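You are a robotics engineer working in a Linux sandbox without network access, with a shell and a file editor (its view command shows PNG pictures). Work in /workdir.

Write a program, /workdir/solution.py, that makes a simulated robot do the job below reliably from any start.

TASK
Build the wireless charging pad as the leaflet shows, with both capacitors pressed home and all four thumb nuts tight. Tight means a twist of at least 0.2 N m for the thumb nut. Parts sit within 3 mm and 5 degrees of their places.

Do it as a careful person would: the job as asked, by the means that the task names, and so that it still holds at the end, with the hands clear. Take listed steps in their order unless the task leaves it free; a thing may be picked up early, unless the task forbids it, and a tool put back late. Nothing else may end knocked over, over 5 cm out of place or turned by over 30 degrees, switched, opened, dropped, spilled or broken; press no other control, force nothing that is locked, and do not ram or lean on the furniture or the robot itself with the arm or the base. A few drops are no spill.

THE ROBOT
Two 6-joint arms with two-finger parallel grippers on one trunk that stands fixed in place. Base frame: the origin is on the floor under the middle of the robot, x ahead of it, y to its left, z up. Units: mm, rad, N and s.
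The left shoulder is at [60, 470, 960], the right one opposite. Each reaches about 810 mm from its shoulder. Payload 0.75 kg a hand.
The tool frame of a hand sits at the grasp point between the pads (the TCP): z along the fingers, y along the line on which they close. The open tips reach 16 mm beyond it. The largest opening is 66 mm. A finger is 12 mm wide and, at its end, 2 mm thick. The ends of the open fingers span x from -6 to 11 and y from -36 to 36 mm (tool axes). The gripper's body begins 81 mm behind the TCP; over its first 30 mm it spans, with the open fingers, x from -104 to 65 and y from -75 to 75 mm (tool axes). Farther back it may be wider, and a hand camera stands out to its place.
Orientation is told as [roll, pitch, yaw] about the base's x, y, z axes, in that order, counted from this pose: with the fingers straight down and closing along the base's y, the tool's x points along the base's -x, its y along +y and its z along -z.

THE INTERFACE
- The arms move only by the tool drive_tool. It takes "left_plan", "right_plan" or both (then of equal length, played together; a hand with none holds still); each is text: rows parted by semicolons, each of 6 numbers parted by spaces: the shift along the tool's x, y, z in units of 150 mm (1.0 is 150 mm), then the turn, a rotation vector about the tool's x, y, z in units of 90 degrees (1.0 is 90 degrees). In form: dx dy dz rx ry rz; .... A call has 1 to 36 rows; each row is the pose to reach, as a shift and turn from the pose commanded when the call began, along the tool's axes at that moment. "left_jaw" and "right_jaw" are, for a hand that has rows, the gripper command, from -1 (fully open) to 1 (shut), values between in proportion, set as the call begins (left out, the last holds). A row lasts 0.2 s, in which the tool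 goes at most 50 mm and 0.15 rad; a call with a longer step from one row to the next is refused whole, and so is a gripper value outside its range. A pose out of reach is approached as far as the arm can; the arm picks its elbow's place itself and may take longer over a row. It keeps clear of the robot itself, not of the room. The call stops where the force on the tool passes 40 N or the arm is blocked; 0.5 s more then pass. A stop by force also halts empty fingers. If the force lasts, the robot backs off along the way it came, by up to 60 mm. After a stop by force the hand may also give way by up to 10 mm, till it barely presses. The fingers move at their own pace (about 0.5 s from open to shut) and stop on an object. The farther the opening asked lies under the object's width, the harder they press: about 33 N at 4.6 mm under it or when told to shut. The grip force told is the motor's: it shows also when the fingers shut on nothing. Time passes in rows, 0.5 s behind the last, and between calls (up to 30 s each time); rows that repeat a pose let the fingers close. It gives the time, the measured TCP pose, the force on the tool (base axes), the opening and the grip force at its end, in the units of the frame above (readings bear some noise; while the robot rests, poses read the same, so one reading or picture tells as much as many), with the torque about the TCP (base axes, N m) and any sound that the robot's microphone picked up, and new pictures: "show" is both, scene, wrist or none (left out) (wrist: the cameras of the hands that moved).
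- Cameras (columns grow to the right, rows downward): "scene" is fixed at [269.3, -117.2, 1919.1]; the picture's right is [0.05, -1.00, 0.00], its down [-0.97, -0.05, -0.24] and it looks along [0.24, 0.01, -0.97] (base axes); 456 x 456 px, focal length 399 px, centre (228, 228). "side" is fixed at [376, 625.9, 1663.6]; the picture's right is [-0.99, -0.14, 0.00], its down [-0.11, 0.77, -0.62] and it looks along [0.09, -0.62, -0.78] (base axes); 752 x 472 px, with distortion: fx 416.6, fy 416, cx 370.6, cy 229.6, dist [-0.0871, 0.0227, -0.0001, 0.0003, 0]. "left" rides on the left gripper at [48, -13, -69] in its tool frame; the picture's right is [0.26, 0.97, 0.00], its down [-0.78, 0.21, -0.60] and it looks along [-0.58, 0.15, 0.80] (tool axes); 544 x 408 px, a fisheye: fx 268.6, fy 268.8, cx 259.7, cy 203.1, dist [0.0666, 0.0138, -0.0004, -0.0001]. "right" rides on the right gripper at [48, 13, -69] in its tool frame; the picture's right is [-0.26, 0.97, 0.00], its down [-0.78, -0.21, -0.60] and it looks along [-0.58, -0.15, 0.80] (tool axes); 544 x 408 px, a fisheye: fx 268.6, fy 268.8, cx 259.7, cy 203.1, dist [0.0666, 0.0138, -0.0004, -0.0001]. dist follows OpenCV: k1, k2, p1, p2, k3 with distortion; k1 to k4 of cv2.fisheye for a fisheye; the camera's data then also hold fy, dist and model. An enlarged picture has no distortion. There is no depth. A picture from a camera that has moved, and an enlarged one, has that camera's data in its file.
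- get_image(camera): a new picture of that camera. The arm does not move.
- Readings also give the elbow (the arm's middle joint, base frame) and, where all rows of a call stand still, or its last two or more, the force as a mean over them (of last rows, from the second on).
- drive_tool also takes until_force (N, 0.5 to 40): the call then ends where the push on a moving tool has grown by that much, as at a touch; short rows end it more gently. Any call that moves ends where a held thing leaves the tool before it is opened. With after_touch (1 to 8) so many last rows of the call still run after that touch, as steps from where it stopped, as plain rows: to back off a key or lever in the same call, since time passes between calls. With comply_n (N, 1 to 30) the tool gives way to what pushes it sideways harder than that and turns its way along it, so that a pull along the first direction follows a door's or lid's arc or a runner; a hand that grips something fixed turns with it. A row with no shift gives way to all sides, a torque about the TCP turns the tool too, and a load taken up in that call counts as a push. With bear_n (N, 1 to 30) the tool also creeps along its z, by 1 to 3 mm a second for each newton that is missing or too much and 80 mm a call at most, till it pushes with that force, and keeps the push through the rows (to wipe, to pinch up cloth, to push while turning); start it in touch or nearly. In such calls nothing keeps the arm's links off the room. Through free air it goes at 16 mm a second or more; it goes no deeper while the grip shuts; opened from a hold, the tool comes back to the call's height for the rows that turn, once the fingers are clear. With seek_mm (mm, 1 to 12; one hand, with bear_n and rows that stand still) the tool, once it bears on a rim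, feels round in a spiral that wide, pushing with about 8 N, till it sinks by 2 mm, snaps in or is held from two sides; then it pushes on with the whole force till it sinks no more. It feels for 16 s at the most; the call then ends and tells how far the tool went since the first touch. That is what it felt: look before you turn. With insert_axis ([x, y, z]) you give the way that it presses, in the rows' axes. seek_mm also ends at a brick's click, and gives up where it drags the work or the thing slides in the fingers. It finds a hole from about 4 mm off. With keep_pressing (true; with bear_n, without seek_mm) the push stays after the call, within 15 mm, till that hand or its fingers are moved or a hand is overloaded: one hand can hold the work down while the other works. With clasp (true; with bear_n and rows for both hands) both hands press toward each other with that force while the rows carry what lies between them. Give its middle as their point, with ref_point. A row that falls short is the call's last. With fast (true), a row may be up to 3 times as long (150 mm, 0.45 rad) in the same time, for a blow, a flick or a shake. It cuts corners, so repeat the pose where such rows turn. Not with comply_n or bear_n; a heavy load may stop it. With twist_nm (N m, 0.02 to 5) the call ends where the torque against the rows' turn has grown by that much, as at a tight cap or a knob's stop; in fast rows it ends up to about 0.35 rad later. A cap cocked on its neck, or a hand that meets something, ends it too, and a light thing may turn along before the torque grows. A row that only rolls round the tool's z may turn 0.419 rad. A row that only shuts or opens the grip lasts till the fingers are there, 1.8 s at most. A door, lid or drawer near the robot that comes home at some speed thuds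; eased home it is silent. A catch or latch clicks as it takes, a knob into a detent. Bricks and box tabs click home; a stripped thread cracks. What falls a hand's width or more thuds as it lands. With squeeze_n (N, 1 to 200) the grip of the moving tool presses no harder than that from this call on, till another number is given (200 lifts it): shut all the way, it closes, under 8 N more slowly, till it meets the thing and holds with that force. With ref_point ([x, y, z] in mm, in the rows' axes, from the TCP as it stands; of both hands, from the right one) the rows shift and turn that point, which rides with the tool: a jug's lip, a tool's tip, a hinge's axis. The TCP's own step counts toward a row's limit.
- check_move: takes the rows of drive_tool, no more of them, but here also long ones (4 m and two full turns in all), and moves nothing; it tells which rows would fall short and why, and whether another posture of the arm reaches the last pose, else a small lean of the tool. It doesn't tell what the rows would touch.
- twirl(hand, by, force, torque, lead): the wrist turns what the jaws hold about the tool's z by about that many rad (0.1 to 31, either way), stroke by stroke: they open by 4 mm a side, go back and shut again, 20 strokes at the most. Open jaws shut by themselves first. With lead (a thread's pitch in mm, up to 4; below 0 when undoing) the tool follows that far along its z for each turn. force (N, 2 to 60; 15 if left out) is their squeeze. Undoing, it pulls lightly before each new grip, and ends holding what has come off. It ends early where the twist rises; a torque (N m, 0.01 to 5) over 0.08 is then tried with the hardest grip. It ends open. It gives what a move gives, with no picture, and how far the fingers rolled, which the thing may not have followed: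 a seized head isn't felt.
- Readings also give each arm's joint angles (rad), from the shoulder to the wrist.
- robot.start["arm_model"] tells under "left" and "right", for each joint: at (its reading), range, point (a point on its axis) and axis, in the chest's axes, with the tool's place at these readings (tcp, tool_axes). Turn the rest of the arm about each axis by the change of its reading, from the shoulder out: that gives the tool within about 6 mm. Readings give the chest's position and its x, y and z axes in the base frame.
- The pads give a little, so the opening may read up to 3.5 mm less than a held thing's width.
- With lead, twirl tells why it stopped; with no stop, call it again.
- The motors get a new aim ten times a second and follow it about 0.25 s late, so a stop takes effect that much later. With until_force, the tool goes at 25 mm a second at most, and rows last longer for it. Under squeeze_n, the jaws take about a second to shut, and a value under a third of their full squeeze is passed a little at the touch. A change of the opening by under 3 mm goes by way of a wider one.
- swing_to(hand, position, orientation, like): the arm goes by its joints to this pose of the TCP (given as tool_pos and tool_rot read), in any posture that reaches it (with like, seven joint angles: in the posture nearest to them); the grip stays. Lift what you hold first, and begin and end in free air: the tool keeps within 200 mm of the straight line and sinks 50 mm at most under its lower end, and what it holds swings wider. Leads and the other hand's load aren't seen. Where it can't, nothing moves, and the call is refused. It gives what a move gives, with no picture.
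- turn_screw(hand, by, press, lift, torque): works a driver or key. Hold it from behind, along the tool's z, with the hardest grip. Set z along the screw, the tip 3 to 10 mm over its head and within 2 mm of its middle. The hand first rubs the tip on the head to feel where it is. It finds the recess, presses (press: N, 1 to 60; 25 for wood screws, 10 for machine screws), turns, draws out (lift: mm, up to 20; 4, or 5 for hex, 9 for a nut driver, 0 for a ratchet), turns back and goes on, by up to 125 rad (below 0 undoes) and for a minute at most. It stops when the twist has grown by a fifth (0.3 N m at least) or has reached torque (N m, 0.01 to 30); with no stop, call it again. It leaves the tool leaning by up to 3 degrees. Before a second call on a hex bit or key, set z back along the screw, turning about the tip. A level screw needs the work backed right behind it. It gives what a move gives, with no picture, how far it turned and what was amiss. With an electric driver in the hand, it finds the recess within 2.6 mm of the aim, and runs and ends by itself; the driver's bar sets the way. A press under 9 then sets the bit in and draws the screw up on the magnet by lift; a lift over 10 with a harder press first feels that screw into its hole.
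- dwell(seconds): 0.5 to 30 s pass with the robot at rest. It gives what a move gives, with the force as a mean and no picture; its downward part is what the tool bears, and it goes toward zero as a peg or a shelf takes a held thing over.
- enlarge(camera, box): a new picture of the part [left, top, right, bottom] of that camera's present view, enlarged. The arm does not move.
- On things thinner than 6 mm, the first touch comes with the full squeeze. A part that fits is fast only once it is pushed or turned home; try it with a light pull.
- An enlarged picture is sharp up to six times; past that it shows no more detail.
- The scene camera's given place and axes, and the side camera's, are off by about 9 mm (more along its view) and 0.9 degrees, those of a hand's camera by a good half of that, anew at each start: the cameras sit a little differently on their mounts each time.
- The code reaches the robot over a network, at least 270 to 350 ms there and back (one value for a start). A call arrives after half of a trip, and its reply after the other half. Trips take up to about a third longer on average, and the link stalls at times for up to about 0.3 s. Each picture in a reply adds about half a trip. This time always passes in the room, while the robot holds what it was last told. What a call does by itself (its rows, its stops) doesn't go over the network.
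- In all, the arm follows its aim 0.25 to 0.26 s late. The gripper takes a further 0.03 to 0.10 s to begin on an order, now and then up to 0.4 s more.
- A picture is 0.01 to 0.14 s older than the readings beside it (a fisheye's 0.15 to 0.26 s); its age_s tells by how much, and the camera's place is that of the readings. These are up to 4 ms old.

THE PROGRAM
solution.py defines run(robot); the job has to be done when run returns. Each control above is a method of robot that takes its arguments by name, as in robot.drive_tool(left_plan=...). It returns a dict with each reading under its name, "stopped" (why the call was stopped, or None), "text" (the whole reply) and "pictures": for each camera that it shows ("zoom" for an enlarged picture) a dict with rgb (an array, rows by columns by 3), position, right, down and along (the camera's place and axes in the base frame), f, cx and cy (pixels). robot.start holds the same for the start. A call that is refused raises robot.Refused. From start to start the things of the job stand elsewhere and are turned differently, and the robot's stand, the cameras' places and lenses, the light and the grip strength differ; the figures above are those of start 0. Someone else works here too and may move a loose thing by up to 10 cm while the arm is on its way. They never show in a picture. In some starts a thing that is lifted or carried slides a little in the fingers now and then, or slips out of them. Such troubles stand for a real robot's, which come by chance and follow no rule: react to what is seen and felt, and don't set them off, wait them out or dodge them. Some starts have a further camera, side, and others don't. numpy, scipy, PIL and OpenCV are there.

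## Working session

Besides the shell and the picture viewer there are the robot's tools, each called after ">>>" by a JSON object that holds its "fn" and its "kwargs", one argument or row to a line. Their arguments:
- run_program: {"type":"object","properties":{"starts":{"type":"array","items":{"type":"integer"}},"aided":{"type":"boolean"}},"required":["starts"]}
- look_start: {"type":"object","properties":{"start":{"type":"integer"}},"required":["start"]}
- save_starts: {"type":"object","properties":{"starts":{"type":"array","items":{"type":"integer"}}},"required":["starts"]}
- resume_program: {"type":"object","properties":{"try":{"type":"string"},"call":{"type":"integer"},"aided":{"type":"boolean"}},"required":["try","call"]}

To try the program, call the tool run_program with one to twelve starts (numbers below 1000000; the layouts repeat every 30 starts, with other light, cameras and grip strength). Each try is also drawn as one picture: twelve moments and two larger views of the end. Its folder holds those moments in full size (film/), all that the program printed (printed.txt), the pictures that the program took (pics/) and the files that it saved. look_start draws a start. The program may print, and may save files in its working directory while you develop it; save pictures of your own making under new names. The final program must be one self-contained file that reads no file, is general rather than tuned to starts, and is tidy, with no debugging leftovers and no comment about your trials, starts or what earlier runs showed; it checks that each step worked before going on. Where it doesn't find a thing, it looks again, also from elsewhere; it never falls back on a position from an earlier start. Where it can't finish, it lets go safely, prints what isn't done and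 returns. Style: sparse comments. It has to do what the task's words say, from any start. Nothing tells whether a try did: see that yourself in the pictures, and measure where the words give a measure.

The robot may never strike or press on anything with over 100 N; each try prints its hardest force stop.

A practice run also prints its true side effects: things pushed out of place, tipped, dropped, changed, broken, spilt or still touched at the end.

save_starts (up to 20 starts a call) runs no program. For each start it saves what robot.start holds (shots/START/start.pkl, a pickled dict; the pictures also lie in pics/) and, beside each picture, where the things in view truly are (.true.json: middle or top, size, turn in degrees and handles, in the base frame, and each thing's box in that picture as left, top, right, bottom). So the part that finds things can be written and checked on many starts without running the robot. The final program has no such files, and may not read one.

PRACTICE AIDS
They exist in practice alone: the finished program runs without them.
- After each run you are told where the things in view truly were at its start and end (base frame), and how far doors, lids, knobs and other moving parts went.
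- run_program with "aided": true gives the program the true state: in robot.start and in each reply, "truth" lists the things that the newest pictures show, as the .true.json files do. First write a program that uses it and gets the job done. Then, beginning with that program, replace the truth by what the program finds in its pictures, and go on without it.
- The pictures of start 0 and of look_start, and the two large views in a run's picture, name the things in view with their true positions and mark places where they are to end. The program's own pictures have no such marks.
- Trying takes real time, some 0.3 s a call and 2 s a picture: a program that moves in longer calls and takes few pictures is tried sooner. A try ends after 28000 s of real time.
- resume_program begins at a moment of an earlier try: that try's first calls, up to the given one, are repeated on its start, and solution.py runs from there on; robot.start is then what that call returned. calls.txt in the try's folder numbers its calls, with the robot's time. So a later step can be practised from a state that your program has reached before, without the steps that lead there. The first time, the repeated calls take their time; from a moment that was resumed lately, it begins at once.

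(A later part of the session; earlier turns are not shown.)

```bash
cd /workdir && cat src/70_work.py
```

```text
# ---------------------------------------------------------------- the job

LOOK_HEIGHT, HOVER = 45., 4.


class Grip:
    """A part in a hand: the hold in which it was taken, its pose in the tool's frame, and by how much the camera misjudges that."""

    def __init__(self, part, hold, held):
        self.arm, self.part, self.hold, self.held, self.skew = hold.arm, part, hold, held, np.eye(4)

    def tool_for(self, T):
        return T @ inv(self.held)

    def lost(self):
        return self.arm.width < self.hold.width - 6

    def learn_skew(self, fit, eye):
        """While the part still rests, its height and pitch are better known than they can be seen."""
        tool = self.arm.tool
        sight, pitch = np.r_[unit(apply(tool, PINCH) - eye), 0, 0, 0], np.r_[0, 0, 0, tool[:3, 1]]
        doubt, known = np.linalg.inv(fit.weight) + np.outer(sight, sight) + np.outer(pitch, pitch) * 1e-4, np.array([np.r_[UP, 0, 0, 0], pitch])
        miss = known @ difference(self.hold.part, fit.pose)
        if abs(miss[0]) < 3 and abs(miss[1]) < .04:
            step = doubt @ known.T @ np.linalg.solve(known @ doubt @ known.T + np.diag([.3, .003]) ** 2, miss)
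            self.skew = inv(tool) @ nudged(fit.pose, step) @ inv(fit.pose) @ tool
            log('skew', miss * (1, 57.3), step * K)


class Target:
    """Where a seat truly lies, about the place at which it is seen, going by the tries that missed it."""

    SPOTS = grid(steps_to(2.7, .3), steps_to(2.7, .3), [0])

    def __init__(self, slack):
        self.slack, self.odds = slack, np.exp(-(self.SPOTS ** 2).sum(1) / .8)

    def missed_at(self, miss):
        self.odds *= np.clip(np.linalg.norm(self.SPOTS[:, :2] - miss[:2], axis=1) / self.slack - .35, .1, 1)

    def best(self):
        distances = np.linalg.norm(self.SPOTS - self.SPOTS[:, None], axis=2)
        return self.SPOTS[(np.exp(-(distances / self.slack) ** 2) @ self.odds).argmax()]


def sits(kind, T, place, height):
    """Whether a part in that pose is in its place, and no higher than so much."""
    miss = difference(T, kind.nearest(place, T))
    return norm(miss[:2]) < 2 and miss[2] < height + 1.8 and norm(miss[3:]) < (.1 if kind.round else .055)


class Job(Scout):
    def __init__(self, robot):
        super().__init__(robot)
        self.grip = None

    def reach_for(self, arm, tool, opening):
        for _ in range(3):
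            arm.home_in(raised(tool, 22), 22, jaw=opening)
            if gap(arm.tool, tool) < 1.3:
                break
        arm.sink(arm.tool[2, 3] - tool[2, 3])
        if arm.tool[2, 3] - tool[2, 3] > 1.3:
            arm.sink(min(arm.tool[2, 3] - tool[2, 3], 3))
        log('reached', difference(arm.tool, tool) * K)
        if not alike(arm.tool, tool, 5., .06):
            raise Trouble('the fingers met something')

    def close_on(self, arm, width, squeeze=200, **options):
        arm.set_jaws(0., squeeze_n=squeeze, **options)
        log('shut', arm.width, 'of', width, arm.reply[arm.side + '_grip_force'])
        if not -3.2 < arm.width - width < 1.5:
            raise Trouble('the jaws did not close on what was meant')

    def let_go(self, arm, opening):
        arm.relax()
        arm.load, self.grip = 0., None
        arm.set_jaws(opening)
        arm.rise(55, look=True)
        return view_from(arm)

    def side_view(self, arm, point, tool):
        """A look at the point from well aside of where the camera is with the tool in that pose."""
        poses = np.array([looking_at(arm, point, 175, turn, high=0.) for turn in steps_to(2.1, .3)])
        sights = unit((np.array([tool, *poses]) @ arm.mount)[:, :3, 3] - point)
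        roll = np.abs(arm.joints_for(poses)[:, 5] - arm.joints_for(tool)[5])
        return self.look_from(arm, poses[(strain(arm, poses) + 12 * np.maximum(sights[1:] @ sights[0], .78) + .3 * roll).argmin()])

    def approach(self, part, hold):
        """Looks at a part from over its grasp. False if the grasp has to be planned anew."""
        arm, before = hold.arm, part.pose
        views = [] if part.flat else [self.side_view(arm, before[:3, 3], raised(hold.tool, LOOK_HEIGHT))]
        if not self.refit(part, [self.visit(arm, within_reach(arm.side, raised(hold.tool, LOOK_HEIGHT)), jaw=66.)] + views):
            self.find_again(part)
            return False
        after = part.kind.nearest(part.pose, before)
        hold.part, hold.tool = (after @ inv(before) @ T for T in (hold.part, hold.tool))
        return alike(after, before, 3., .1)

    def take(self, part, hold):
        arm = hold.arm
        part.misses.append(hold.tool)
        self.reach_for(arm, hold.tool, hold.opening)
        held = inv(arm.tool) @ hold.part
        held[1, 3] = (inv(hold.tool) @ hold.part)[1, 3]
        self.close_on(arm, hold.width, look=True)
        part.misses.pop()
        self.grip = Grip(part, hold, held)
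        self.fit_held(resting=part.flat)
        arm.load = part.kind.weight
        arm.rise(LOOK_HEIGHT)
        self.check_grip()

    def check_grip(self):
        grip = self.grip
        if grip.lost():
            raise Trouble('a %s slipped out of the hand' % grip.part.kind.name)
        grip.part.pose = grip.arm.tool @ grip.held

    def fit_held(self, resting=False):
        """Sees how the part sits in the hand."""
        self.check_grip()
        grip = self.grip
        arm, part, kind, seen = grip.arm, grip.part, grip.part.kind, inv(grip.skew) @ grip.held
        tool, view, guess = arm.tool, view_from(arm).among(self.bench.shapes(part)), arm.tool @ seen
        axes, spin = np.kron(np.eye(2), tool[:3, :3]), np.r_[0, 0, 0, guess[:3, 2]] * .06 * (kind.round or kind is COIL)
        prior = np.linalg.inv(axes @ np.diag([1.2, .3, 1.2, .008, .05, .008]) ** 2 @ axes.T + np.outer(spin, spin))
        fit = Fit([view], kind.shape, guess, prior, 4., doubtful=True)
        if fit.support < .7:
            slips = [difference(tool @ shifted(about(PINCH - 4 * UP, rot_y(a * DEG)), (x, 0, z)) @ seen, guess)
                     for x, z, a in grid(steps_to(7.5, 1.5), steps_to(7.5, 1.5), steps_to(24, 3))]
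            other = Fit([view], kind.shape, roughly(view, kind.shape, guess, slips), prior, 5., doubtful=True)
            fit = other if other.support > fit.support + .12 else fit
        log('held %.2f' % fit.support, fit.count, difference(inv(tool) @ fit.pose, seen) * K, 'w %.1f' % arm.width)
        snap('held', fit, kind, guess, [view], tool=tool)
        if fit.support > .35:
            if resting:
                grip.learn_skew(fit, view.eye)
            grip.held = grip.skew @ inv(tool) @ fit.pose
            part.pose = tool @ grip.held

    def hold_at(self, places, prices=0.):
        """The best way to bring the held part to one of some places, or None."""
        grip = self.grip
        ways = Ways([grip.arm], self.bench.relief(grip.part), grip.part.kind, places, inv(grip.held)[None], np.array([grip.hold.width]))
        costs = ways.cost[:, 0, 0] + prices
        return ways.hold(costs.argmin(), 0, 0) if costs.min(initial=NEVER) < NEVER else None

    def set_down(self, hold):
        grip = self.grip
        arm, part = grip.arm, grip.part
        self.visit(arm, raised(grip.tool_for(hold.part), 28), grip)
        self.fit_held()
        goal = grip.tool_for(hold.part)
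        arm.home_in(raised(goal, 6), 6)
        arm.sink(arm.tool[2, 3] - goal[2, 3] + 2)
        log('down', difference(arm.tool, goal) * K)
        part.pose, part.misses = shifted(hold.part, (arm.tool - goal)[:3, 3] * (1, 1, 0)), []
        part.flat = part.flat or not alike(hold.part, grip.hold.part, 3., .1)
        if not self.refit(part, [self.let_go(arm, hold.opening)]):
            self.find_again(part)

    def set_aside(self):
        """Sets the held part down wherever there is room, or else where it was."""
        arm, part = self.grip.arm, self.grip.part
        spots = [lambda p, easy=easy: stretch(arm, p, easy) + np.linalg.norm(p - part.pose[:3, 3], axis=1) / 250 for easy in (400., 520.)]
        self.set_down(self.hold_at(*parking_places(self.bench.relief(part), self.bench.surfaces(), part.kind, spots, 5)) or self.grip.hold)

    def sight_seat(self, seat):
        """From the newest picture: the tool's pose for the held part in its seat."""
        self.fit_held()
        return self.grip.tool_for(self.fit_base(view_from(self.grip.arm)) @ seat)

    def line_up(self, seat, offset):
        """Brings the held part just over its seat."""
        arm, kind = self.grip.arm, self.grip.part.kind
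        goal = self.sight_seat(seat)
        for attempt in range(4):
            arm.home_in(shifted(goal, offset + UP * (kind.entry + HOVER)), min(kind.entry, 12) + HOVER, look=True)
            goal = self.sight_seat(seat)
            miss = difference(arm.tool, shifted(goal, offset))
            log('lined up', offset[:2], miss * K)
            if norm(miss[:2]) + abs(miss[5]) * kind.shape.radius * (not kind.round) < kind.slack + .1 * attempt and norm(miss[3:5]) < .03:
                break
        return goal

    def lower(self, goal):
        """Lowers the held part step by step. Tells whether it went in, and how far off it was as it met the seat."""
        arm, kind = self.grip.arm, self.grip.part.kind
        aimed = height = arm.tool[2, 3] - goal[2, 3]
        step, give, miss = height - kind.entry + 4.5, 2.5, difference(arm.tool, goal)
        while True:
            arm.sink(step)
            aimed, height = aimed - step, arm.tool[2, 3] - goal[2, 3]
            log('lower', aimed, difference(arm.tool, goal) * K, np.array(arm.reply[arm.side + '_wrist_force']))
            if height - aimed > give or aimed < kind.stop - 1 and height < kind.stop + .8 or arm.clicked:
                return height < kind.stop + 2 or arm.clicked, miss
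            step, give = min(max(aimed - kind.stop + 1.5, 2.), 6. if height > kind.entry - 18 else 14.), 5.

    def press_home(self):
        """Pushes a capacitor harder and harder till it clicks."""
        arm = self.grip.arm
        for _ in range(8):
            if not arm.clicked:
                arm.push_harder(-2.5 * UP)
                log('press', arm.tool[:3, 3], np.array(arm.reply[arm.side + '_wrist_force']))
        return arm.clicked

    def seat(self, hold, seat):
        """Puts the held part in its seat and looks whether it is."""
        grip, bench = self.grip, self.bench
        arm, part, kind = grip.arm, grip.part, grip.part.kind
        turned, target = seat @ kind.nearest(np.eye(4), inv(bench.base @ seat) @ hold.part), Target(kind.slack)
        self.visit(arm, raised(grip.tool_for(bench.base @ turned), kind.entry + HOVER + 25), grip)
        arm.clicked = False
        for _ in range(10):
            goal = self.line_up(turned, target.best())
            entered, miss = self.lower(goal)
            if entered and not arm.clicked:
                arm.drive([arm.aim], look=True)
                goal = self.sight_seat(turned)
                log('in', difference(part.pose, goal @ grip.held) * K)
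                entered = sits(kind, part.pose, goal @ grip.held, kind.stop) and (kind is not CAPACITOR or self.press_home())
            if entered:
                part.pose, part.flat = arm.tool @ grip.held, False
                return self.inspect(part, seat, self.let_go(arm, hold.opening))
            target.missed_at(miss)
            arm.rise(goal[2, 3] + kind.entry + HOVER + 18 - arm.tool[2, 3], look=True)
        self.set_aside()

    def seen_in(self, part, seat, views):
        """Counts the part as in the seat if the views show it there."""
        bench, kind, bases = self.bench, part.kind, [self.fit_base(view) for view in views]
        views = [view.among(bench.shapes(part)) for view in views]
        for view, base in zip(views, bases):
            view.camera = bench.base @ inv(base) @ view.camera
        place, height = bench.base @ seat, kind.stop * (kind is NUT and not part.tight)
        guess = raised(kind.nearest(place, part.pose), height)
        fits = [Fit(views, kind.shape, guess, belief(2, 2, 3, .06, .06, .06), reach, doubtful=True) for reach in (3., 6.)]
        fit = max(fits, key=lambda fit: fit.support + .04 * sits(kind, fit.pose, place, height))
        log('inspect', kind.name, '%.2f' % fit.support, fit.count, difference(fit.pose, kind.nearest(place, fit.pose)) * K)
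        snap('inspect', fit, kind, guess, views)
        if fit.support < .4 or not sits(kind, fit.pose, place, height):
            return False
        found = inv(bench.base) @ fit.pose
        part.seat = flat(*found[:2, 3], seat[2, 3], yaw_of(found)) if kind in (COIL, COVER) else seat
        part.pose, bench.just_found = bench.base @ part.seat, False
        return True

    def inspect(self, part, seat, view):
        views = [view, self.side_view(view.arm, part.pose[:3, 3], view.arm.tool)]
        if not self.seen_in(part, seat, views):
            more = self.look_round(part.pose[:3, 3])
            if not self.seen_in(part, seat, views + more):
                self.find_again(part, more)

    def carry(self, part, take, leave, seat=None):
        log('carry', part.kind.name, show(take), '->', show(leave), 'seat' if seat is not None else 'stop')
        if not self.approach(part, take):
            return
        self.take(part, take)
        if not alike(self.grip.tool_for(leave.part), leave.tool, 3., .07):
            leave = self.hold_at([leave.part])
        if leave is None:
            self.set_aside()
        elif seat is None:
            self.set_down(leave)
        else:
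            self.seat(leave, seat)

    def make_room(self, part):
        """Moves the nearest neighbour of a part that can't be taken."""
        bench = self.bench
        if not self.refit(part, self.look_round(part.pose[:3, 3])):
            return self.find_again(part)
        if bench.next_carry(self.arms, part.kind)[1] is None:
            for other in sorted(bench.loose(), key=lambda other: gap(other.pose, part.pose))[1:4]:
                take, leave = bench.carry_aside(self.arms, other, [(Shape([rod('unknown', 0, 0, (120, 0), (120, 30))], 100.), flat(*part.pose[:2, 3], BENCH))])
                if take:
                    return self.carry(other, take, leave)

    def recover(self):
        """After a mishap: empties the hand and lifts it."""
        for arm in self.arms:
            grip = self.grip if self.grip and self.grip.arm is arm else None
            holding = grip and not grip.lost()
            if grip and not holding:
                self.grip, arm.load = None, 0.
            if not arm.parked:
                if not holding:
                    arm.set_jaws(min(arm.width + 10, 66.))
                arm.rise(70 if arm.tool[2, 3] < BENCH + 170 else 0)
            if not arm.synced:
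                arm.sync()
            if holding:
                self.set_aside()
            elif grip:
                grip.part.pose = arm.tool @ grip.held
                self.find_again(grip.part)
        if self.bench.lost:
            self.find_base_again()

    def persist(self, done, step, tries, what):
        """Repeats a step until its work is done."""
        shaken = False
        for _ in range(tries):
            try:
                if shaken:
                    self.recover()
                    shaken = False
                if done():
                    return
                if overdue(self): break  # dev
                checkpoint(self)
                step()
            except (Trouble, self.robot.Refused) as trouble:
                log('TROUBLE', trouble)
                shaken = True
        if shaken or not done():
            raise Trouble(what)

    def clear_lane(self, goal):
        bench = self.bench
        lane = bench.lane_to(goal)
        for part in bench.in_the_way(lane, 6):
            take, leave = bench.carry_aside(self.arms, part, lane)
            if take:
                return self.carry(part, take, leave)
        self.make_room(part)

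    def slide_base(self, goal):
        """Slides the base over the bench by its post, or by the cover's handle once that is fast."""
        bench = self.bench
        cover = next((part for part in bench.parts if part.kind is COVER and part.seat is not None), None)
        grasps, width = (cover.seat @ COVER.grasps[COVER.widths < 20], 16.) if cover else (POST_GRASPS, 20.)
        room, _ = crowding(bench.relief(), bench.base @ grasps, np.full(len(grasps), width + 10))
        costs = np.array([room + strain(arm, bench.base @ grasps) + strain(arm, goal @ grasps) for arm in self.arms])
        which, best = np.unravel_index(costs.argmin(), costs.shape)
        arm, grasp = self.arms[which], grasps[best]
        log('slide', arm.side, costs.min(), difference(goal, bench.base) * K)
        if costs.min() >= NEVER:
            raise Trouble('the base is out of reach')
        base = self.fit_base(self.visit(arm, raised(bench.base @ grasp, LOOK_HEIGHT), jaw=66.))
        self.reach_for(arm, base @ grasp, width + 16)
        held, shift = inv(arm.tool) @ base, difference(goal, bench.base)
        self.close_on(arm, width)
        count, lead = int(norm(shift[:3]) / 30) + 2, np.zeros(6)
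        for k in [*range(1, count + 1), count]:
            place = nudged(base, shift * k / count) @ inv(held)
            arm.move(nudged(place, lead), 8., push=6 * unit(shift[:3]))
            lead = np.clip(lead + difference(place, arm.tool) * (.8, .8, 0, 0, 0, .5), -25, 25)
            log('sliding', difference(arm.tool, place) * K, lead * K)
            bench.move_base(level_base(arm.tool @ held))
        self.fit_base(self.let_go(arm, width + 16))

    def mount_next(self, kind):
        bench = self.bench
        slack = [part for part in bench.parts if part.kind is NUT and part.seat is not None and not part.tight]
        if slack:
            return self.tighten(slack[0])
        if not bench.loose(kind):
            return self.search(kind)
        part, take, leave, seat = bench.next_carry(self.arms, kind)
        if take is None:
            self.make_room(part)
        else:
            self.carry(part, take, leave, seat)

    def turn_nut(self, arm, poses, **options):
        """Turns the nut in the jaws; gives the twist that it then bears."""
        arm.follow(poses, **options)
        twist = np.dot(arm.reply[arm.side + '_moment'], arm.tool[:3, 2]) / arm.tool[2, 2]
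        log('turned', difference(arm.tool, poses[-1]) * K, 'lag', (ik(arm.side, arm.aim) - arm.q) * 1000, 'M', np.array(arm.reply[arm.side + '_moment']) * 100,
            'F', np.array(arm.reply[arm.side + '_wrist_force']), 'twist %.2f' % twist, 'w %.1f g %.0f' % (arm.width, arm.reply[arm.side + '_grip_force']))
        return twist

    def nut_height(self, nut, view, height):
        """The base as the view shows it, and how high the nut stands over its seat."""
        base = self.fit_base(view)
        guess = raised(base @ nut.seat, height)
        view = view.among(self.bench.shapes(nut))
        fit = Fit([view], NUT.shape, guess, belief(.05, .05, 3, .002, .002, .002), 6., doubtful=True)
        log('nut %.2f' % fit.support, fit.count, difference(fit.pose, base @ nut.seat) * K)
        snap('nut', fit, NUT, guess, [view])
        return base, fit.pose[2, 3] - (base @ nut.seat)[2, 3]

    def tighten(self, nut):
        bench, width = self.bench, NUT.widths[0]
        arm, stroke = bench.best_stroke(self.arms, nut)
        log('tighten', arm.side, len(stroke), 'lean %.0f' % (np.arccos(-stroke[0][2, 2]) / DEG))
        base, height = self.nut_height(nut, self.visit(arm, raised(bench.base @ stroke[0], LOOK_HEIGHT), jaw=66.), NUT.stop)
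        self.reach_for(arm, base @ stroke[0], width + 14)
        for count in range(int(10 * 48 / len(stroke))):
            poses = list(base @ stroke)
            twist = self.turn_nut(arm, poses[:1] * 4 + [raised(T, -k / 24) for k, T in enumerate(poses)], jaw=width - 2.6)
            arm.follow(poses[-1:] * 3 + poses[:0:-2] + poses[:1], jaw=width + 14, fast=True, look=count % 3 == 0)
            log('back', count, difference(arm.tool, poses[0]) * K)
            if count % 3 == 0:
                base, height = self.nut_height(nut, view_from(arm), height)
            if twist > .13:
                break
        self.close_on(arm, width)
        for k in range(1, 3 * len(stroke) - 3):
            if self.turn_nut(arm, [base @ nudged(stroke[k // 3], difference(stroke[k // 3 + 1], stroke[k // 3]) * (k % 3) / 3)] * 2) > .4 or k > 18:
                break
        nut.tight = True
        self.seen_in(nut, nut.seat, [self.let_go(arm, width + 14), self.side_view(arm, nut.pose[:3, 3], arm.tool)])

    def build(self):
        bench = self.bench
        if not bench.fixtures:  # dev
            self.persist(lambda: all(arm.synced for arm in self.arms), lambda: [arm.sync() for arm in self.arms], 3, 'the arms do not move')
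        self.persist(lambda: bench.fixtures, self.get_bearings, 4, 'the base and the trays were not found')
        goal = bench.work_place()
        if not any(part.seat is not None for part in bench.parts):  # dev
            self.persist(lambda: not bench.in_the_way(bench.lane_to(goal), 6), lambda: self.clear_lane(goal), 20, 'there is no room for the base')
            self.persist(lambda: alike(bench.base, goal, 9., .08), lambda: self.slide_base(goal), 5, 'the base could not be drawn within reach')
        for kind in stages(self):
            self.persist(lambda: bench.complete(kind), lambda: self.mount_next(kind), 10 + 8 * len(kind.seats), 'not every %s is fitted' % kind.name)


def run(robot):
    job = resume(robot) or Job(Spy(robot))
    watch(job)
    try:
        job.build()
    except Trouble as trouble:
        print('Not done: %s.' % trouble)
    checkpoint(job)
    for arm in job.arms:
        job.park(arm)
    log('END')
```

```bash
cd /workdir && cat src/20_sight.py src/30_parts.py
```

```text
# ---------------------------------------------------------------- shapes

# Colour as the cameras show it, and how much its brightness varies.
LOOKS = {
    'ground': ((130, 160, 160), .3), 'plate': ((150, 150, 148), .5), 'black': ((35, 35, 35), .4),
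    'ferrite': ((85, 83, 83), .35), 'white': ((235, 228, 212), .25), 'steel': ((165, 168, 165), .6),
    'gold': ((170, 120, 25), .4), 'red': ((185, 50, 45), .3), 'beige': ((222, 208, 155), .25),
    'copper': ((170, 90, 50), .3), 'hole': ((65, 62, 55), .4), 'eyelet': ((125, 122, 110), .3),
    'finger': ((48, 48, 47), .4), 'tint': ((105, 145, 150), .1), 'tray': ((125, 148, 180), .3),
    'mat': ((122, 160, 142), .2), 'pink': ((220, 168, 172), .3), 'floor': ((205, 190, 165), .7),
    'unknown': ((1, 1, 1), 99.)}
LOOK_INDEX = {name: k for k, name in enumerate(LOOKS)}
OPPONENT = np.array([[1 / 3, 1 / 3, 1 / 3], [1, -1, 0], [0, -1, 1]], np.float32)
LOOK_TONE = np.log(np.array([v[0] for v in LOOKS.values()]) + 12.) @ OPPONENT.T
LOOK_SPREAD = np.array([v[1] for v in LOOKS.values()])


def block(look, x, y, z, top=None):
    """A box between the given bounds; top gives other bounds in x and y for its upper face."""
    def ring(x, y, z):
        return [[x[0], y[0], z], [x[1], y[0], z], [x[1], y[1], z], [x[0], y[1], z]]
    return look, np.array([ring(x, y, z[0]), ring(*(top or (x, y)), z[1])], float)


def rod(look, x, y, *levels, sides=20):
    """A round, convex solid through the given (radius, height) levels."""
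    a = (np.arange(sides) + .5) * 2 * PI / sides
    grow = 2 / (1 + np.cos(PI / sides))
    return look, np.array([np.c_[x + grow * r * np.cos(a), y + grow * r * np.sin(a), np.full(sides, z)] for r, z in levels])


def disc(look, x, y, radius, z, sides=16):
    return rod(look, x, y, (radius, z - .01), (radius, z + .01), sides=sides)


def placed(T, solids):
    return [(look, apply(T, rings)) for look, rings in solids]


class Shape:
    """Convex solids, each a stack of rings, with sample points along their edges."""

    def __init__(self, solids, spacing=2.):
        self.solids = solids
        self.corners = np.vstack([rings.reshape(-1, 3) for _, rings in solids])
        self.radius = np.linalg.norm(self.corners, axis=1).max()
        self.planes, self.balls, edges, first = [], [], [], 0
        for index, (_, rings) in enumerate(solids):
            k, n = rings.shape[:2]
            after, middle = np.roll(rings, -1, 1), rings.mean((0, 1))
            sides = np.cross(after[1:] - rings[:-1], rings[1:] - after[:-1]).reshape(-1, 3)
            ends = np.cross(rings - middle, after - middle).sum(1)[[0, -1]]
            on = np.vstack([(rings[:-1] + after[1:]).reshape(-1, 3) / 2, rings[[0, -1]].mean(1)])
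            normals = unit(np.vstack([sides, ends]))
            normals *= np.sign(((on - middle) * normals).sum(1))[:, None]
            self.planes.append((normals, (normals * on).sum(1)))
            self.balls.append(np.r_[middle, np.linalg.norm(rings - middle, axis=2).max()])
            corner = first + np.arange(k * n).reshape(k, n)
            face = np.vstack([np.full(n, (k - 1) * n), np.arange((k - 1) * n).reshape(k - 1, n), np.full(n, (k - 1) * n + 1)])
            a, b = np.r_[corner.ravel(), corner[:-1].ravel()], np.r_[np.roll(corner, -1, 1).ravel(), corner[1:].ravel()]
            left, right = np.r_[face[:-1].ravel(), face[1:-1].ravel()], np.r_[face[1:].ravel(), np.roll(face[1:-1], 1, 1).ravel()]
            edges.append(np.c_[a, b, np.full(len(a), index), normals[left], normals[right]])
            first += k * n
        edges, self.balls = np.vstack(edges), np.array(self.balls)
        self.looks = np.array([LOOK_INDEX[look] for look, _ in solids])
        ends = edges[:, :2].astype(int)
        length = np.linalg.norm(np.diff(self.corners[ends], axis=1)[:, 0], axis=1)
        count = np.where(length > .3, np.ceil(length / spacing / np.maximum(1, length / 60)), 0).astype(int)
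        which = np.repeat(np.arange(len(edges)), count)
        self.ends, self.share = ends[which], np.concatenate([(np.arange(c) + .5) / c for c in count if c])[:, None]
        a, b = self.corners[self.ends[:, 0]], self.corners[self.ends[:, 1]]
        self.points, self.tangents = a + (b - a) * self.share, unit(b - a)
        self.owner, self.faces = edges[which, 2].astype(int), edges[which, 3:].reshape(-1, 2, 3)

    def hit(self, eye, rays, depth):
        """Yields, solid by solid, the rays that meet it sooner than their depth says, with its normals there. Updates the depths."""
        to = self.balls[:, :3] - eye
        near = to @ rays.T > np.sqrt(np.maximum((to ** 2).sum(1) - self.balls[:, 3] ** 2, 0))[:, None]
        near[(to ** 2).sum(1) < self.balls[:, 3] ** 2] = True
        for index in np.flatnonzero(near.any(1)):
            normals, offsets = self.planes[index]
            some = np.flatnonzero(near[index])
            slope = normals @ rays[some].T + 1e-12
            t = (offsets - normals @ eye)[:, None] / slope
            entries = np.where(slope < 0, t, -np.inf)
            entry = entries.max(0)
            good = (entry < np.where(slope < 0, np.inf, t).min(0)) & (entry > 0) & (entry < depth[some])
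            if good.any():
                depth[some[good]] = entry[good]
                yield index, some[good], normals[entries[:, good].argmax(0)]


# ---------------------------------------------------------------- pictures

def tone(rgb):
    """Brightness, red less green and blue less green, as logarithms."""
    return np.log(rgb + np.float32(12)) @ OPPONENT.T


class View:
    """A picture, the camera's pose, and the shapes (with their poses) that may hide things in it."""

    def __init__(self, picture, camera, others=(), gain=(1., 1., 1.)):
        self.rgb = cv2.GaussianBlur(np.ascontiguousarray(picture['rgb'], np.uint8), (0, 0), .6)
        self.camera, self.others, self.gain = camera, list(others), np.float32(gain)
        self.focal = np.array([picture['f'], picture.get('fy', picture['f'])], float)
        self.centre = np.array([picture['cx'], picture['cy']], float)
        self.fisheye = picture.get('model') == 'fisheye'
        self.dist = np.r_[np.array(picture['dist'] if self.fisheye else [0.])[::-1], 1.]
        self.size, self.veiled = np.array(self.rgb.shape[1::-1]), False

    def among(self, shapes):
        view = copy.copy(self)
        view.others = self.others + list(shapes)
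        return view

    @property
    def eye(self):
        return self.camera[:3, 3]

    def project(self, points):
        P = (points - self.eye) @ self.camera[:3, :3]
        r = np.hypot(P[..., 0], P[..., 1]) + 1e-9
        angle = np.minimum(np.arctan2(r, P[..., 2]), 1.5)
        out = angle * np.polyval(self.dist, angle ** 2) if self.fisheye else np.tan(angle)
        return P[..., :2] * (out / r)[..., None] * self.focal + self.centre

    def rays(self, pixels):
        p = (np.asarray(pixels, float) - self.centre) / self.focal
        r = np.hypot(p[..., 0], p[..., 1]) + 1e-9
        angles = np.linspace(0, 1.5, 400)
        angle = np.interp(r, angles * np.polyval(self.dist, angles ** 2), angles) if self.fisheye else np.arctan(r)
        return np.concatenate([p * (np.sin(angle) / r)[..., None], np.cos(angle)[..., None]], -1) @ self.camera[:3, :3].T

    def inside(self, pixels, margin=3):
        return ((pixels > margin) & (pixels < self.size - 1 - margin)).all(-1) & (np.linalg.norm((pixels - self.centre) / self.focal, axis=-1) < 1.12)

    def sample(self, pixels):
        return cv2.remap(self.rgb, pixels.astype(np.float32), None, cv2.INTER_LINEAR, borderMode=cv2.BORDER_REPLICATE) * self.gain

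    def colours(self, points, slack=6.):
        """The colours at a grid of points, and which of these are in the picture with nothing known before them."""
        pixels = self.project(points)
        low, high = (np.clip(v(pixels, (0, 1)), 0, self.size) for v in (np.min, np.max))
        step = 4. if (high - low).max() > 200 else 2.
        coarse = np.dstack(np.meshgrid(*(np.arange(a - step, b + 2 * step, step) for a, b in zip(low, high))))
        depth = np.minimum(self.cast(self.rays(coarse).reshape(-1, 3), self.others)[2], 9999).reshape(coarse.shape[:2])
        depth = cv2.remap(cv2.erode(np.float32(depth), np.ones((3, 3))), np.float32((pixels - low) / step + 1), None, cv2.INTER_NEAREST)
        return self.sample(pixels), self.inside(pixels) & (depth > np.linalg.norm(points - self.eye, axis=-1) - slack)

    def cast(self, rays, shapes):
        """For each ray: which of the shapes it meets first, the solid, the distance, its look and how far that faces up."""
        n = len(rays)
        which, solid, depth = np.full(n, -1), np.full(n, -1), np.full(n, np.inf)
        look, facing = np.full(n, LOOK_INDEX['ground']), np.ones(n)
        middle = unit(rays.sum(0))
        cone = np.arccos(min((rays @ middle).min(initial=1), 1))
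        for k, (shape, T) in enumerate(shapes):
            to = T[:3, 3] - self.eye
            if norm(to) > shape.radius and np.arccos(min(unit(to) @ middle, 1)) > cone + np.arcsin(shape.radius / norm(to)):
                continue
            for index, some, normals in shape.hit(apply(inv(T), self.eye), rays @ T[:3, :3], depth):
                which[some], solid[some], look[some], facing[some] = k, index, shape.looks[index], normals @ T[2, :3]
        return which, solid, depth, look, facing


class Outline:
    """The edges of a shape that a view should show, and the change of colour across each. Doubtful ones, between
    things of like colour, may go from light to dark either way; in the hand's shade any sharp step will do."""

    def __init__(self, view, shape, T, limit=700, doubtful=False):
        self.view, self.shape = view, shape
        self.shaded = view.veiled or doubtful and norm(T[:3, 3] - view.eye) < 200
        sight = unit(shape.points - apply(inv(T), view.eye))
        front = np.einsum('nfk,nk->nf', shape.faces, sight) < 0
        crease = front.all(1) & ((shape.faces[:, 0] * shape.faces[:, 1]).sum(1) < .8)
        across = np.cross(shape.tangents, sight)
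        some = np.flatnonzero((crease | (front[:, 0] != front[:, 1])) & (np.linalg.norm(across, axis=1) > .15))
        some = some[view.inside(view.project(apply(T, shape.points[some])))]
        points, across = apply(T, shape.points[some]), unit(across[some]) @ T[:3, :3].T
        distance = np.linalg.norm(points - view.eye, axis=1)
        offsets = np.array([-1, 1, -3, 3])[:, None, None] * across * (distance[:, None] * .8 / view.focal[0])
        rays = unit(points + offsets - view.eye).reshape(-1, 3)
        which, solid, depth, look, facing = (v.reshape(4, -1) for v in view.cast(rays, [(shape, T)] + view.others))
        seen = ((which[:2] == 0) & (solid[:2] == shape.owner[some])).any(0) & (depth[:2] > distance * .93).all(0)
        seen &= ~((which > 0) & (depth < distance * .97)).any(0)
        change = LOOK_TONE[look[1]] - LOOK_TONE[look[0]]
        change[:, 0] += .35 * (np.maximum(facing[1], 0) - np.maximum(facing[0], 0))
        spread = np.where(look[0] == look[1], .22, np.hypot(LOOK_SPREAD[look[0]], LOOK_SPREAD[look[1]]))
        spread = np.c_[spread, np.full((len(some), 2), .09)]
        sure = np.linalg.norm(change / spread, axis=1) > 1.2
        plain = np.where(look[0] == look[1], sure & (LOOK_TONE[look[0], 0] > 4.3), sure | doubtful)
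        keep = np.flatnonzero(seen & (plain | self.shaded) & (spread[:, 0] < 9))
        keep = keep[np.unique(np.linspace(0, len(keep) - 1, min(len(keep), limit)).astype(int))] if len(keep) else keep
        self.index, self.change, self.spread, self.sure = some[keep], change[keep], spread[keep], sure[keep]
        self.points, self.across = shape.points[self.index], across[keep] @ T[:3, :3]
        self.tangents, self.distance = shape.tangents[self.index], distance[keep]

    def __len__(self):
        return len(self.index)

    def agreement(self, before, after):
        found, wanted = tone(after) - tone(before), self.change / self.spread
        size = np.linalg.norm(wanted, axis=1) + 1e-6
        match = (found / self.spread * wanted).sum(-1) / size
        sure = np.clip(match / (.5 * size), 0, 1) * (match / (np.linalg.norm(found / self.spread, axis=-1) + 1e-6)) ** 2
        if self.shaded:
            step = np.linalg.norm(after - before, axis=-1) / (6 + .07 * (after + before).mean(-1))
            return np.minimum(step, 1) * (.6 + .4 * sure * self.sure)
        if self.sure.all():
            return sure
        off_colour = ((found - self.change)[..., 1:] ** 2).sum(-1)
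        return np.where(self.sure, sure, .7 * np.minimum(np.abs(found[..., 0]) / .15, 1) * np.exp(-off_colour / .012))

    def scores(self, poses, width=2.):
        """A quick, rough measure of how well each of many poses suits the picture."""
        view, poses = self.view, np.array(poses)
        span = self.across * (self.distance * width / view.focal[0])[:, None]
        colours = []
        for side in (-1, 1):
            points = (self.points + side * span) @ poses[:, :3, :3].transpose(0, 2, 1) + poses[:, None, :3, 3]
            colours.append(view.sample(view.project(points)))
        return self.agreement(*colours).mean(1)

    def search(self, T, reach):
        """Looks across each edge for the step in colour that suits it best."""
        view, points = self.view, apply(T, self.points)
        pixels = view.project(points)
        along = unit(view.project(points + .1 * self.tangents @ T[:3, :3].T) - pixels)
        normal = along[:, ::-1] * (1, -1)
        normal *= np.sign(((view.project(points + .1 * self.across @ T[:3, :3].T) - pixels) * normal).sum(1))[:, None]
        steps = np.arange(-np.ceil(reach) - 2.5, np.ceil(reach) + 2.6, .5)
        line = pixels[:, None] + steps[:, None] * normal[:, None]
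        colour = np.mean([view.sample(line + k * along[:, None]) for k in steps_to(1 + self.shaded, 1)], 0)
        slope = np.linalg.norm(colour[:, 2:] - colour[:, :-2], axis=2)
        before, here, after = slope[:, 2:-4], slope[:, 3:-3], slope[:, 4:-2]
        merit = self.agreement(colour[:, 1:-7].transpose(1, 0, 2), colour[:, 7:-1].transpose(1, 0, 2)).T
        merit *= (here >= before) & (here > after) & (here > 3 - self.shaded)
        if self.shaded:
            merit *= here > 1.5 * ndimage.minimum_filter1d(slope, 13, mode='nearest')[:, 3:-3]
        best = (merit * (1 + .2 * here / (here.max(1, keepdims=True) + 1)) / (1 + (steps[4:-4] / reach) ** 2)).argmax(1)
        pick = np.arange(len(best)), best
        fine = .25 * (after - before)[pick] / np.maximum((2 * here - before - after)[pick], 1e-6)
        self.normal, self.merit = normal, np.where(merit[pick] > .2, merit[pick], 0)
        self.found = pixels + normal * (steps[4:-4][best] + np.clip(fine, -.25, .25))[:, None]

    def errors(self, T):
        """Each edge's distance from what was found, and its slope by a shift and a turn of the shape."""
        points = apply(T, self.points)
        pixels = self.view.project(points + .05 * np.vstack([np.zeros(3), np.eye(3)])[:, None])
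        slope = ((pixels[1:] - pixels[0]) * self.normal).sum(2).T / .05
        return ((self.found - pixels[0]) * self.normal).sum(1), np.c_[slope, np.cross(points - T[:3, 3], slope)]


def grid(*axes):
    return np.array(list(itertools.product(*axes)), float)


def steps_to(limit, step):
    return np.arange(-(limit // step), limit // step + 1) * step


def belief(*spreads):
    """The weight of a guess at a pose that is good to the given shifts and turns."""
    return np.diag(1 / np.array(spreads, float) ** 2)


class Fit:
    """A shape's pose that suits the edges in some views; support is the share of them that was found."""

    def __init__(self, views, shape, guess, prior, reach=8., start=None, doubtful=False):
        T = guess if start is None else start
        self.pose, self.support, self.count, self.weight, self.outlines = T, 0., 0, prior, []
        for reaches in ([reach, reach * .7, reach * .45], [3., 2., 2.]):
            outlines = [o for o in (Outline(view, shape, T, doubtful=doubtful) for view in views) if len(o)]
            if sum(map(len, outlines)) < 8:
                return
            for width in np.maximum(reaches, 2.):
                for outline in outlines:
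                    outline.search(T, width)
                merit = np.concatenate([o.merit for o in outlines])
                for _ in range(3):
                    error, slope = (np.concatenate(v) for v in zip(*(o.errors(T) for o in outlines)))
                    trust = merit / (1 + (error / (.3 * width)) ** 2) ** 2
                    trust /= (1 + len(error) / 100) * (width / 4) ** 2
                    weight = slope.T @ (slope * trust[:, None]) + prior
                    T = nudged(T, np.linalg.solve(weight, slope.T @ (trust * error) - prior @ difference(T, guess)))
        self.pose, self.weight, self.outlines, self.count = T, weight, outlines, len(error)
        self.support = float(np.mean((merit > 0) * np.exp(-(error / 1.2) ** 2)))


# ---------------------------------------------------------------- the things

PLATE, STUD_TOP = 11., 57.
STUDS = [(-70., 74.), (-70., -74.), (70., 74.), (70., -74.)]
POCKETS = [flat(0, 0, 0, PI / 6 + k * PI / 3) @ flat(47, 0, 0) for k in range(6)]
PLATE_CORNERS = np.array([[-90., -90, 0], [138, -90, 0], [138, 90, 0], [-90, 90, 0]])
FRONT_EDGE, LANE = -220., 130.
WORK_X, OVERHANG = 390., 12.


def base_solids():
    """The origin is on the plate's top under the post; x points to the sockets."""
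    solids = [block('plate', (-89.4, 136.6), (-89.1, 89.1), (-1.5, 0)), rod('white', 0, 0, (10, 0), (10, 28), (7, 30))]
    bracket = [block('black', (25.35, 27.95), (-10.45, 10.45), (0, 4.8), ((26, 27.95), (-10.45, 10.45)))]
    bracket += [block('black', (15, 27.95), (7.85 * s, 10.45 * s), (0, 4.8), ((15, 27.95), (8.5 * s, 10.45 * s))) for s in (-1, 1)]
    for pocket in POCKETS:
        solids += placed(pocket, bracket) + placed(pocket @ flat(0, 0, 0, PI), bracket)
    for x, y in STUDS:
        solids.append(rod('steel', x, y, (3, 0), (3, 55), (2, STUD_TOP), sides=10))
    for s in (-1, 1):
        solids += [rod('white', 96, 16 * s, (6.1, 0), (6.1, 12), sides=14),
                   rod('gold', 96, 16 * s, (2.9, 12), (2.9, 21.8), (1.9, 22.8), sides=10),
                   block('black', (111.7, 128.3), (60 * s - 21.3, 60 * s + 21.3), (0, 6.9))]
    return solids


def tray_solids(y0, y1):
    """The trays, the bench and the backdrop have their origin on the bench, midway between the trays."""
    return ([block('tray', (-169, 139), (y0 + 1, y1 - 1), (0, 5))]
            + [block('tray', x, (y0, y1), (0, 11)) for x in ((-170, -167), (137, 140))]
            + [block('tray', (-170, 140), y, (0, 11)) for y in ((y0, y0 + 3), (y1 - 3, y1))])


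def backdrop_solids():
    """The leaflet, the trays of leads and the cloth, which are only to be kept clear of."""
    return [block('unknown', (168, 420), (-212, 212), (0, 270), ((305, 420), (-212, 212))),
            block('unknown', (262, 420), (-470, 470), (0, 20)), rod('unknown', 255, 665, (170, 0), (130, 50))]


def fingers(width):
    wedge = block('finger', (-16, 16.6), (4, 19.8), (-25, 16), ((-1.2, 8.7), (0, 1.7)))
    knuckle = block('unknown', (-22, 22), (4.5, 38), (-36, -23), ((-16.5, 17.2), (3, 21)))
    root = block('unknown', (-30, 22), (4.5, 38), (-70, -36))
    return Shape([s for side in (-1, 1) for s in placed(pose((0, side * width / 2, 0), np.diag([1, side, 1])), [wedge, knuckle, root])], 1.)


def coil_solids():
    solids = [rod('copper', 0, 0, (69.4, 3.6), (69.4, 4.8), (68.4, 5.8), sides=40), rod('beige', 0, 0, (74, 0), (74, 3.6), sides=40),
              disc('beige', 0, 0, 28.5, 5.8, 28), rod('beige', 0, 0, (17.8, 3.6), (17.8, 24), sides=24),
              disc('hole', 0, 0, 10.6, 24, 20), block('beige', (70, 106), (-27.8, 27.8), (0, 3.2))]
    return solids + [disc('eyelet', 96, y, 7, 3.7) for y in (-16, 16)]


BASE = Shape(base_solids())
TRAYS = [Shape(tray_solids(LANE, 400) + [block('pink', (x - 12, x + 12), (332, 382), (5, 13)) for x in (25, 95)], 3.),
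         Shape(tray_solids(-400, -LANE) + [block('pink', (-26.5, 108.5), (y - 4.5, y + 4.5), (5, 19)) for y in (-220, -310)]
               + [rod('black', x, -178 - 58 * k, (2.4, 5), (2.4, 15), sides=8) for x in (-85, -137) for k in range(4)], 3.)]
TABLE = Shape([block('mat', (FRONT_EDGE, 420), (-800, 800), (-1, 0))], .5)
FLOOR = Shape([block('floor', (-2000, 0), (-2000, 2000), (-101, -100))], 50.)
BACKDROP = Shape(backdrop_solids(), 50.)
PINCH = np.array([3.7, 0., 16.])
HALF_TURNS = [pose(R=R) for R in (np.eye(3), rot_z(PI), rot_x(PI), rot_y(PI))]
SPINS = [flat(0, 0, 0, a) for a in np.arange(24) * PI / 12]


def pinches(closing, width, depths, leans, centres=((0, 0, 0),)):
    """Grasps as (tool in the part's frame, width, cost). The jaws close along y of the given axes; the tips
    pass the centre by the depth. Later depths and centres are the less favoured."""
    return [(pose(centre, closing @ rot_y(lean) @ DOWN) @ pose(UP * depth - PINCH), width, .5 * i + .7 * (j > 0))
            for lean in leans for i, depth in enumerate(depths) for j, centre in enumerate(centres)]


class Kind:
    """A kind of part. Its first solid is the one to look for, by its hue and by whether it is light or dark.
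    turns leave it as it is; rests are the directions in it that can point up; entry is the height over
    a seat at which it first meets the base, stop that to which it slides freely, and slack how far it may be off as it enters."""

    def __init__(self, name, solids, hue, shade, turns, rests, grasps, seats, entry, stop, slack, weight):
        self.name, self.shape, self.hue, self.shade = name, Shape(solids, 1.), hue, shade
        self.turns, self.rests, self.seats = np.array(turns), np.array(rests, float), seats
        self.grasps, self.widths, self.costs = (np.array(v) for v in zip(*grasps))
        self.entry, self.stop, self.slack, self.weight = entry, stop, slack, weight
        self.round = len(turns) >= len(SPINS)

    def lying(self, up):
        """Its pose on the level z = 0 with that direction up."""
        R = rot_exp(unit(np.cross(up, UP)) * np.arccos(up[2])) if up[2] > -.99 else rot_x(PI)
        return pose(-UP * (self.shape.corners @ up).min(), R)

    def nearest(self, T, like):
        """Of the poses in which it is the same as in T, the one nearest to another."""
        T = max(T @ self.turns, key=lambda P: np.sum(P[:3, :3] * like[:3, :3]))
        return T @ flat(0, 0, 0, yaw_of(inv(T) @ like)) if self.round else T


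ALL_ROUND, UPRIGHT = np.arange(-180, 180, 7.5) * DEG, steps_to(48, 6) * DEG
ALONG_X, ALONG_Y = rot_z(PI / 2), np.eye(3)
BAR = Kind(
    'ferrite bar', [block('ferrite', (-24.9, 24.9), (-7.4, 7.4), (-5.9, 5.9))], 'grey', -1, HALF_TURNS, [UP, (0, 1, 0)],
    pinches(ALONG_Y, 15, (4, 2, -.5), UPRIGHT, [(0, 0, 0), (6, 0, 0), (-6, 0, 0)])
    + pinches(rot_x(PI / 2), 12, (4, 2), UPRIGHT) + pinches(ALONG_X, 50, (3.5, 1.5), steps_to(90, 7.5) * DEG),
    [raised(T, 6) for T in POCKETS], 4.8, 0., .9, .45)
COIL = Kind(
    'coil', coil_solids(), 'copper', 0, [np.eye(4)], [UP],
    [g for spin in SPINS for g in pinches(spin[:3, :3], 35.5, (6, 3), steps_to(40, 8) * DEG, [(0, 0, 15)])],
    [flat(0, 0, 12)], 18., 0., 1.8, 2.5)
CAPACITOR = Kind(
    'capacitor', [block('red', (-20.8, 20.8), (-9.75, 9.75), (-14.8, 14.8))]
    + [block('steel', (x - 1, x + 1), (-2.5, 2.5), (-21, -14.8)) for x in (-15, 15)], 'red', 0, HALF_TURNS[:2],
    [UP, (0, 1, 0), (1, 0, 0), -UP],
    pinches(ALONG_X, 42, (7, 3, -3), ALL_ROUND) + pinches(ALONG_Y, 20, (7, 3, -3), ALL_ROUND),
    [flat(120, y, 22, PI / 2) for y in (-60, 60)], 6., 2., .9, .3)
SPACER = Kind(
    'spacer', [rod('white', 0, 0, (7.95, -20), (7.95, 20))] + [disc('eyelet', 0, 0, 3.6, z) for z in (-20, 20)], 'grey', 1,
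    [spin @ flip for spin in SPINS for flip in HALF_TURNS[::2]], [UP, (1, 0, 0)],
    pinches(ALONG_Y, 16, (5, 2.5, -4), steps_to(90, 6) * DEG),
    [flat(x, y, 20) for x, y in STUDS], STUD_TOP, 0., 1.1, .1)
COVER = Kind(
    'cover', [block('black', (-6.8, 6.8), (-24.4, 24.4), (4, 21.5)), block('tint', (-84, 84), (-88, 88), (0, 4))], 'grey', -1,
    HALF_TURNS[:2], [UP],
    pinches(ALONG_X, 16, (6, 3), UPRIGHT, [(0, 0, 13)]) + pinches(ALONG_Y, 50, (6, 3), UPRIGHT, [(0, 0, 13)]),
    [flat(0, 0, 40)], 17., 0., 1.5, 1.4)
NUT = Kind(
    'thumb nut', [rod('gold', 0, 0, (12.3, -3), (12.3, 7), sides=24), rod('gold', 0, 0, (7, -7), (7, -3), sides=16)]
    + [disc('black', 0, 0, 3.3, z) for z in (-7, 7)], 'gold', 0, SPINS, [UP, -UP],
    pinches(ALONG_Y, 24.7, (5, 3, 0), ALL_ROUND, [(0, 0, 2)]),
    [flat(x, y, 51) for x, y in STUDS], 13., 7., 1.1, .3)
CAPACITOR_BODY, HANDLE = Shape(CAPACITOR.shape.solids[:1]), Shape(COVER.shape.solids[:1])
LEAFLET_ORDER = [BAR, COIL, CAPACITOR, SPACER, COVER, NUT]
POST_GRASPS = np.array([T for spin in SPINS for T, _, _ in pinches(spin[:3, :3], 20, (6,), UPRIGHT, [(0, 0, 16)])])


class Part:
    """One part: where it is, and once it is in place, its seat on the base."""

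    def __init__(self, kind, T, lies_flat=True):
        self.kind, self.pose, self.flat = kind, T, lies_flat
        self.seat, self.tight, self.misses, self.fresh = None, False, [], False
```

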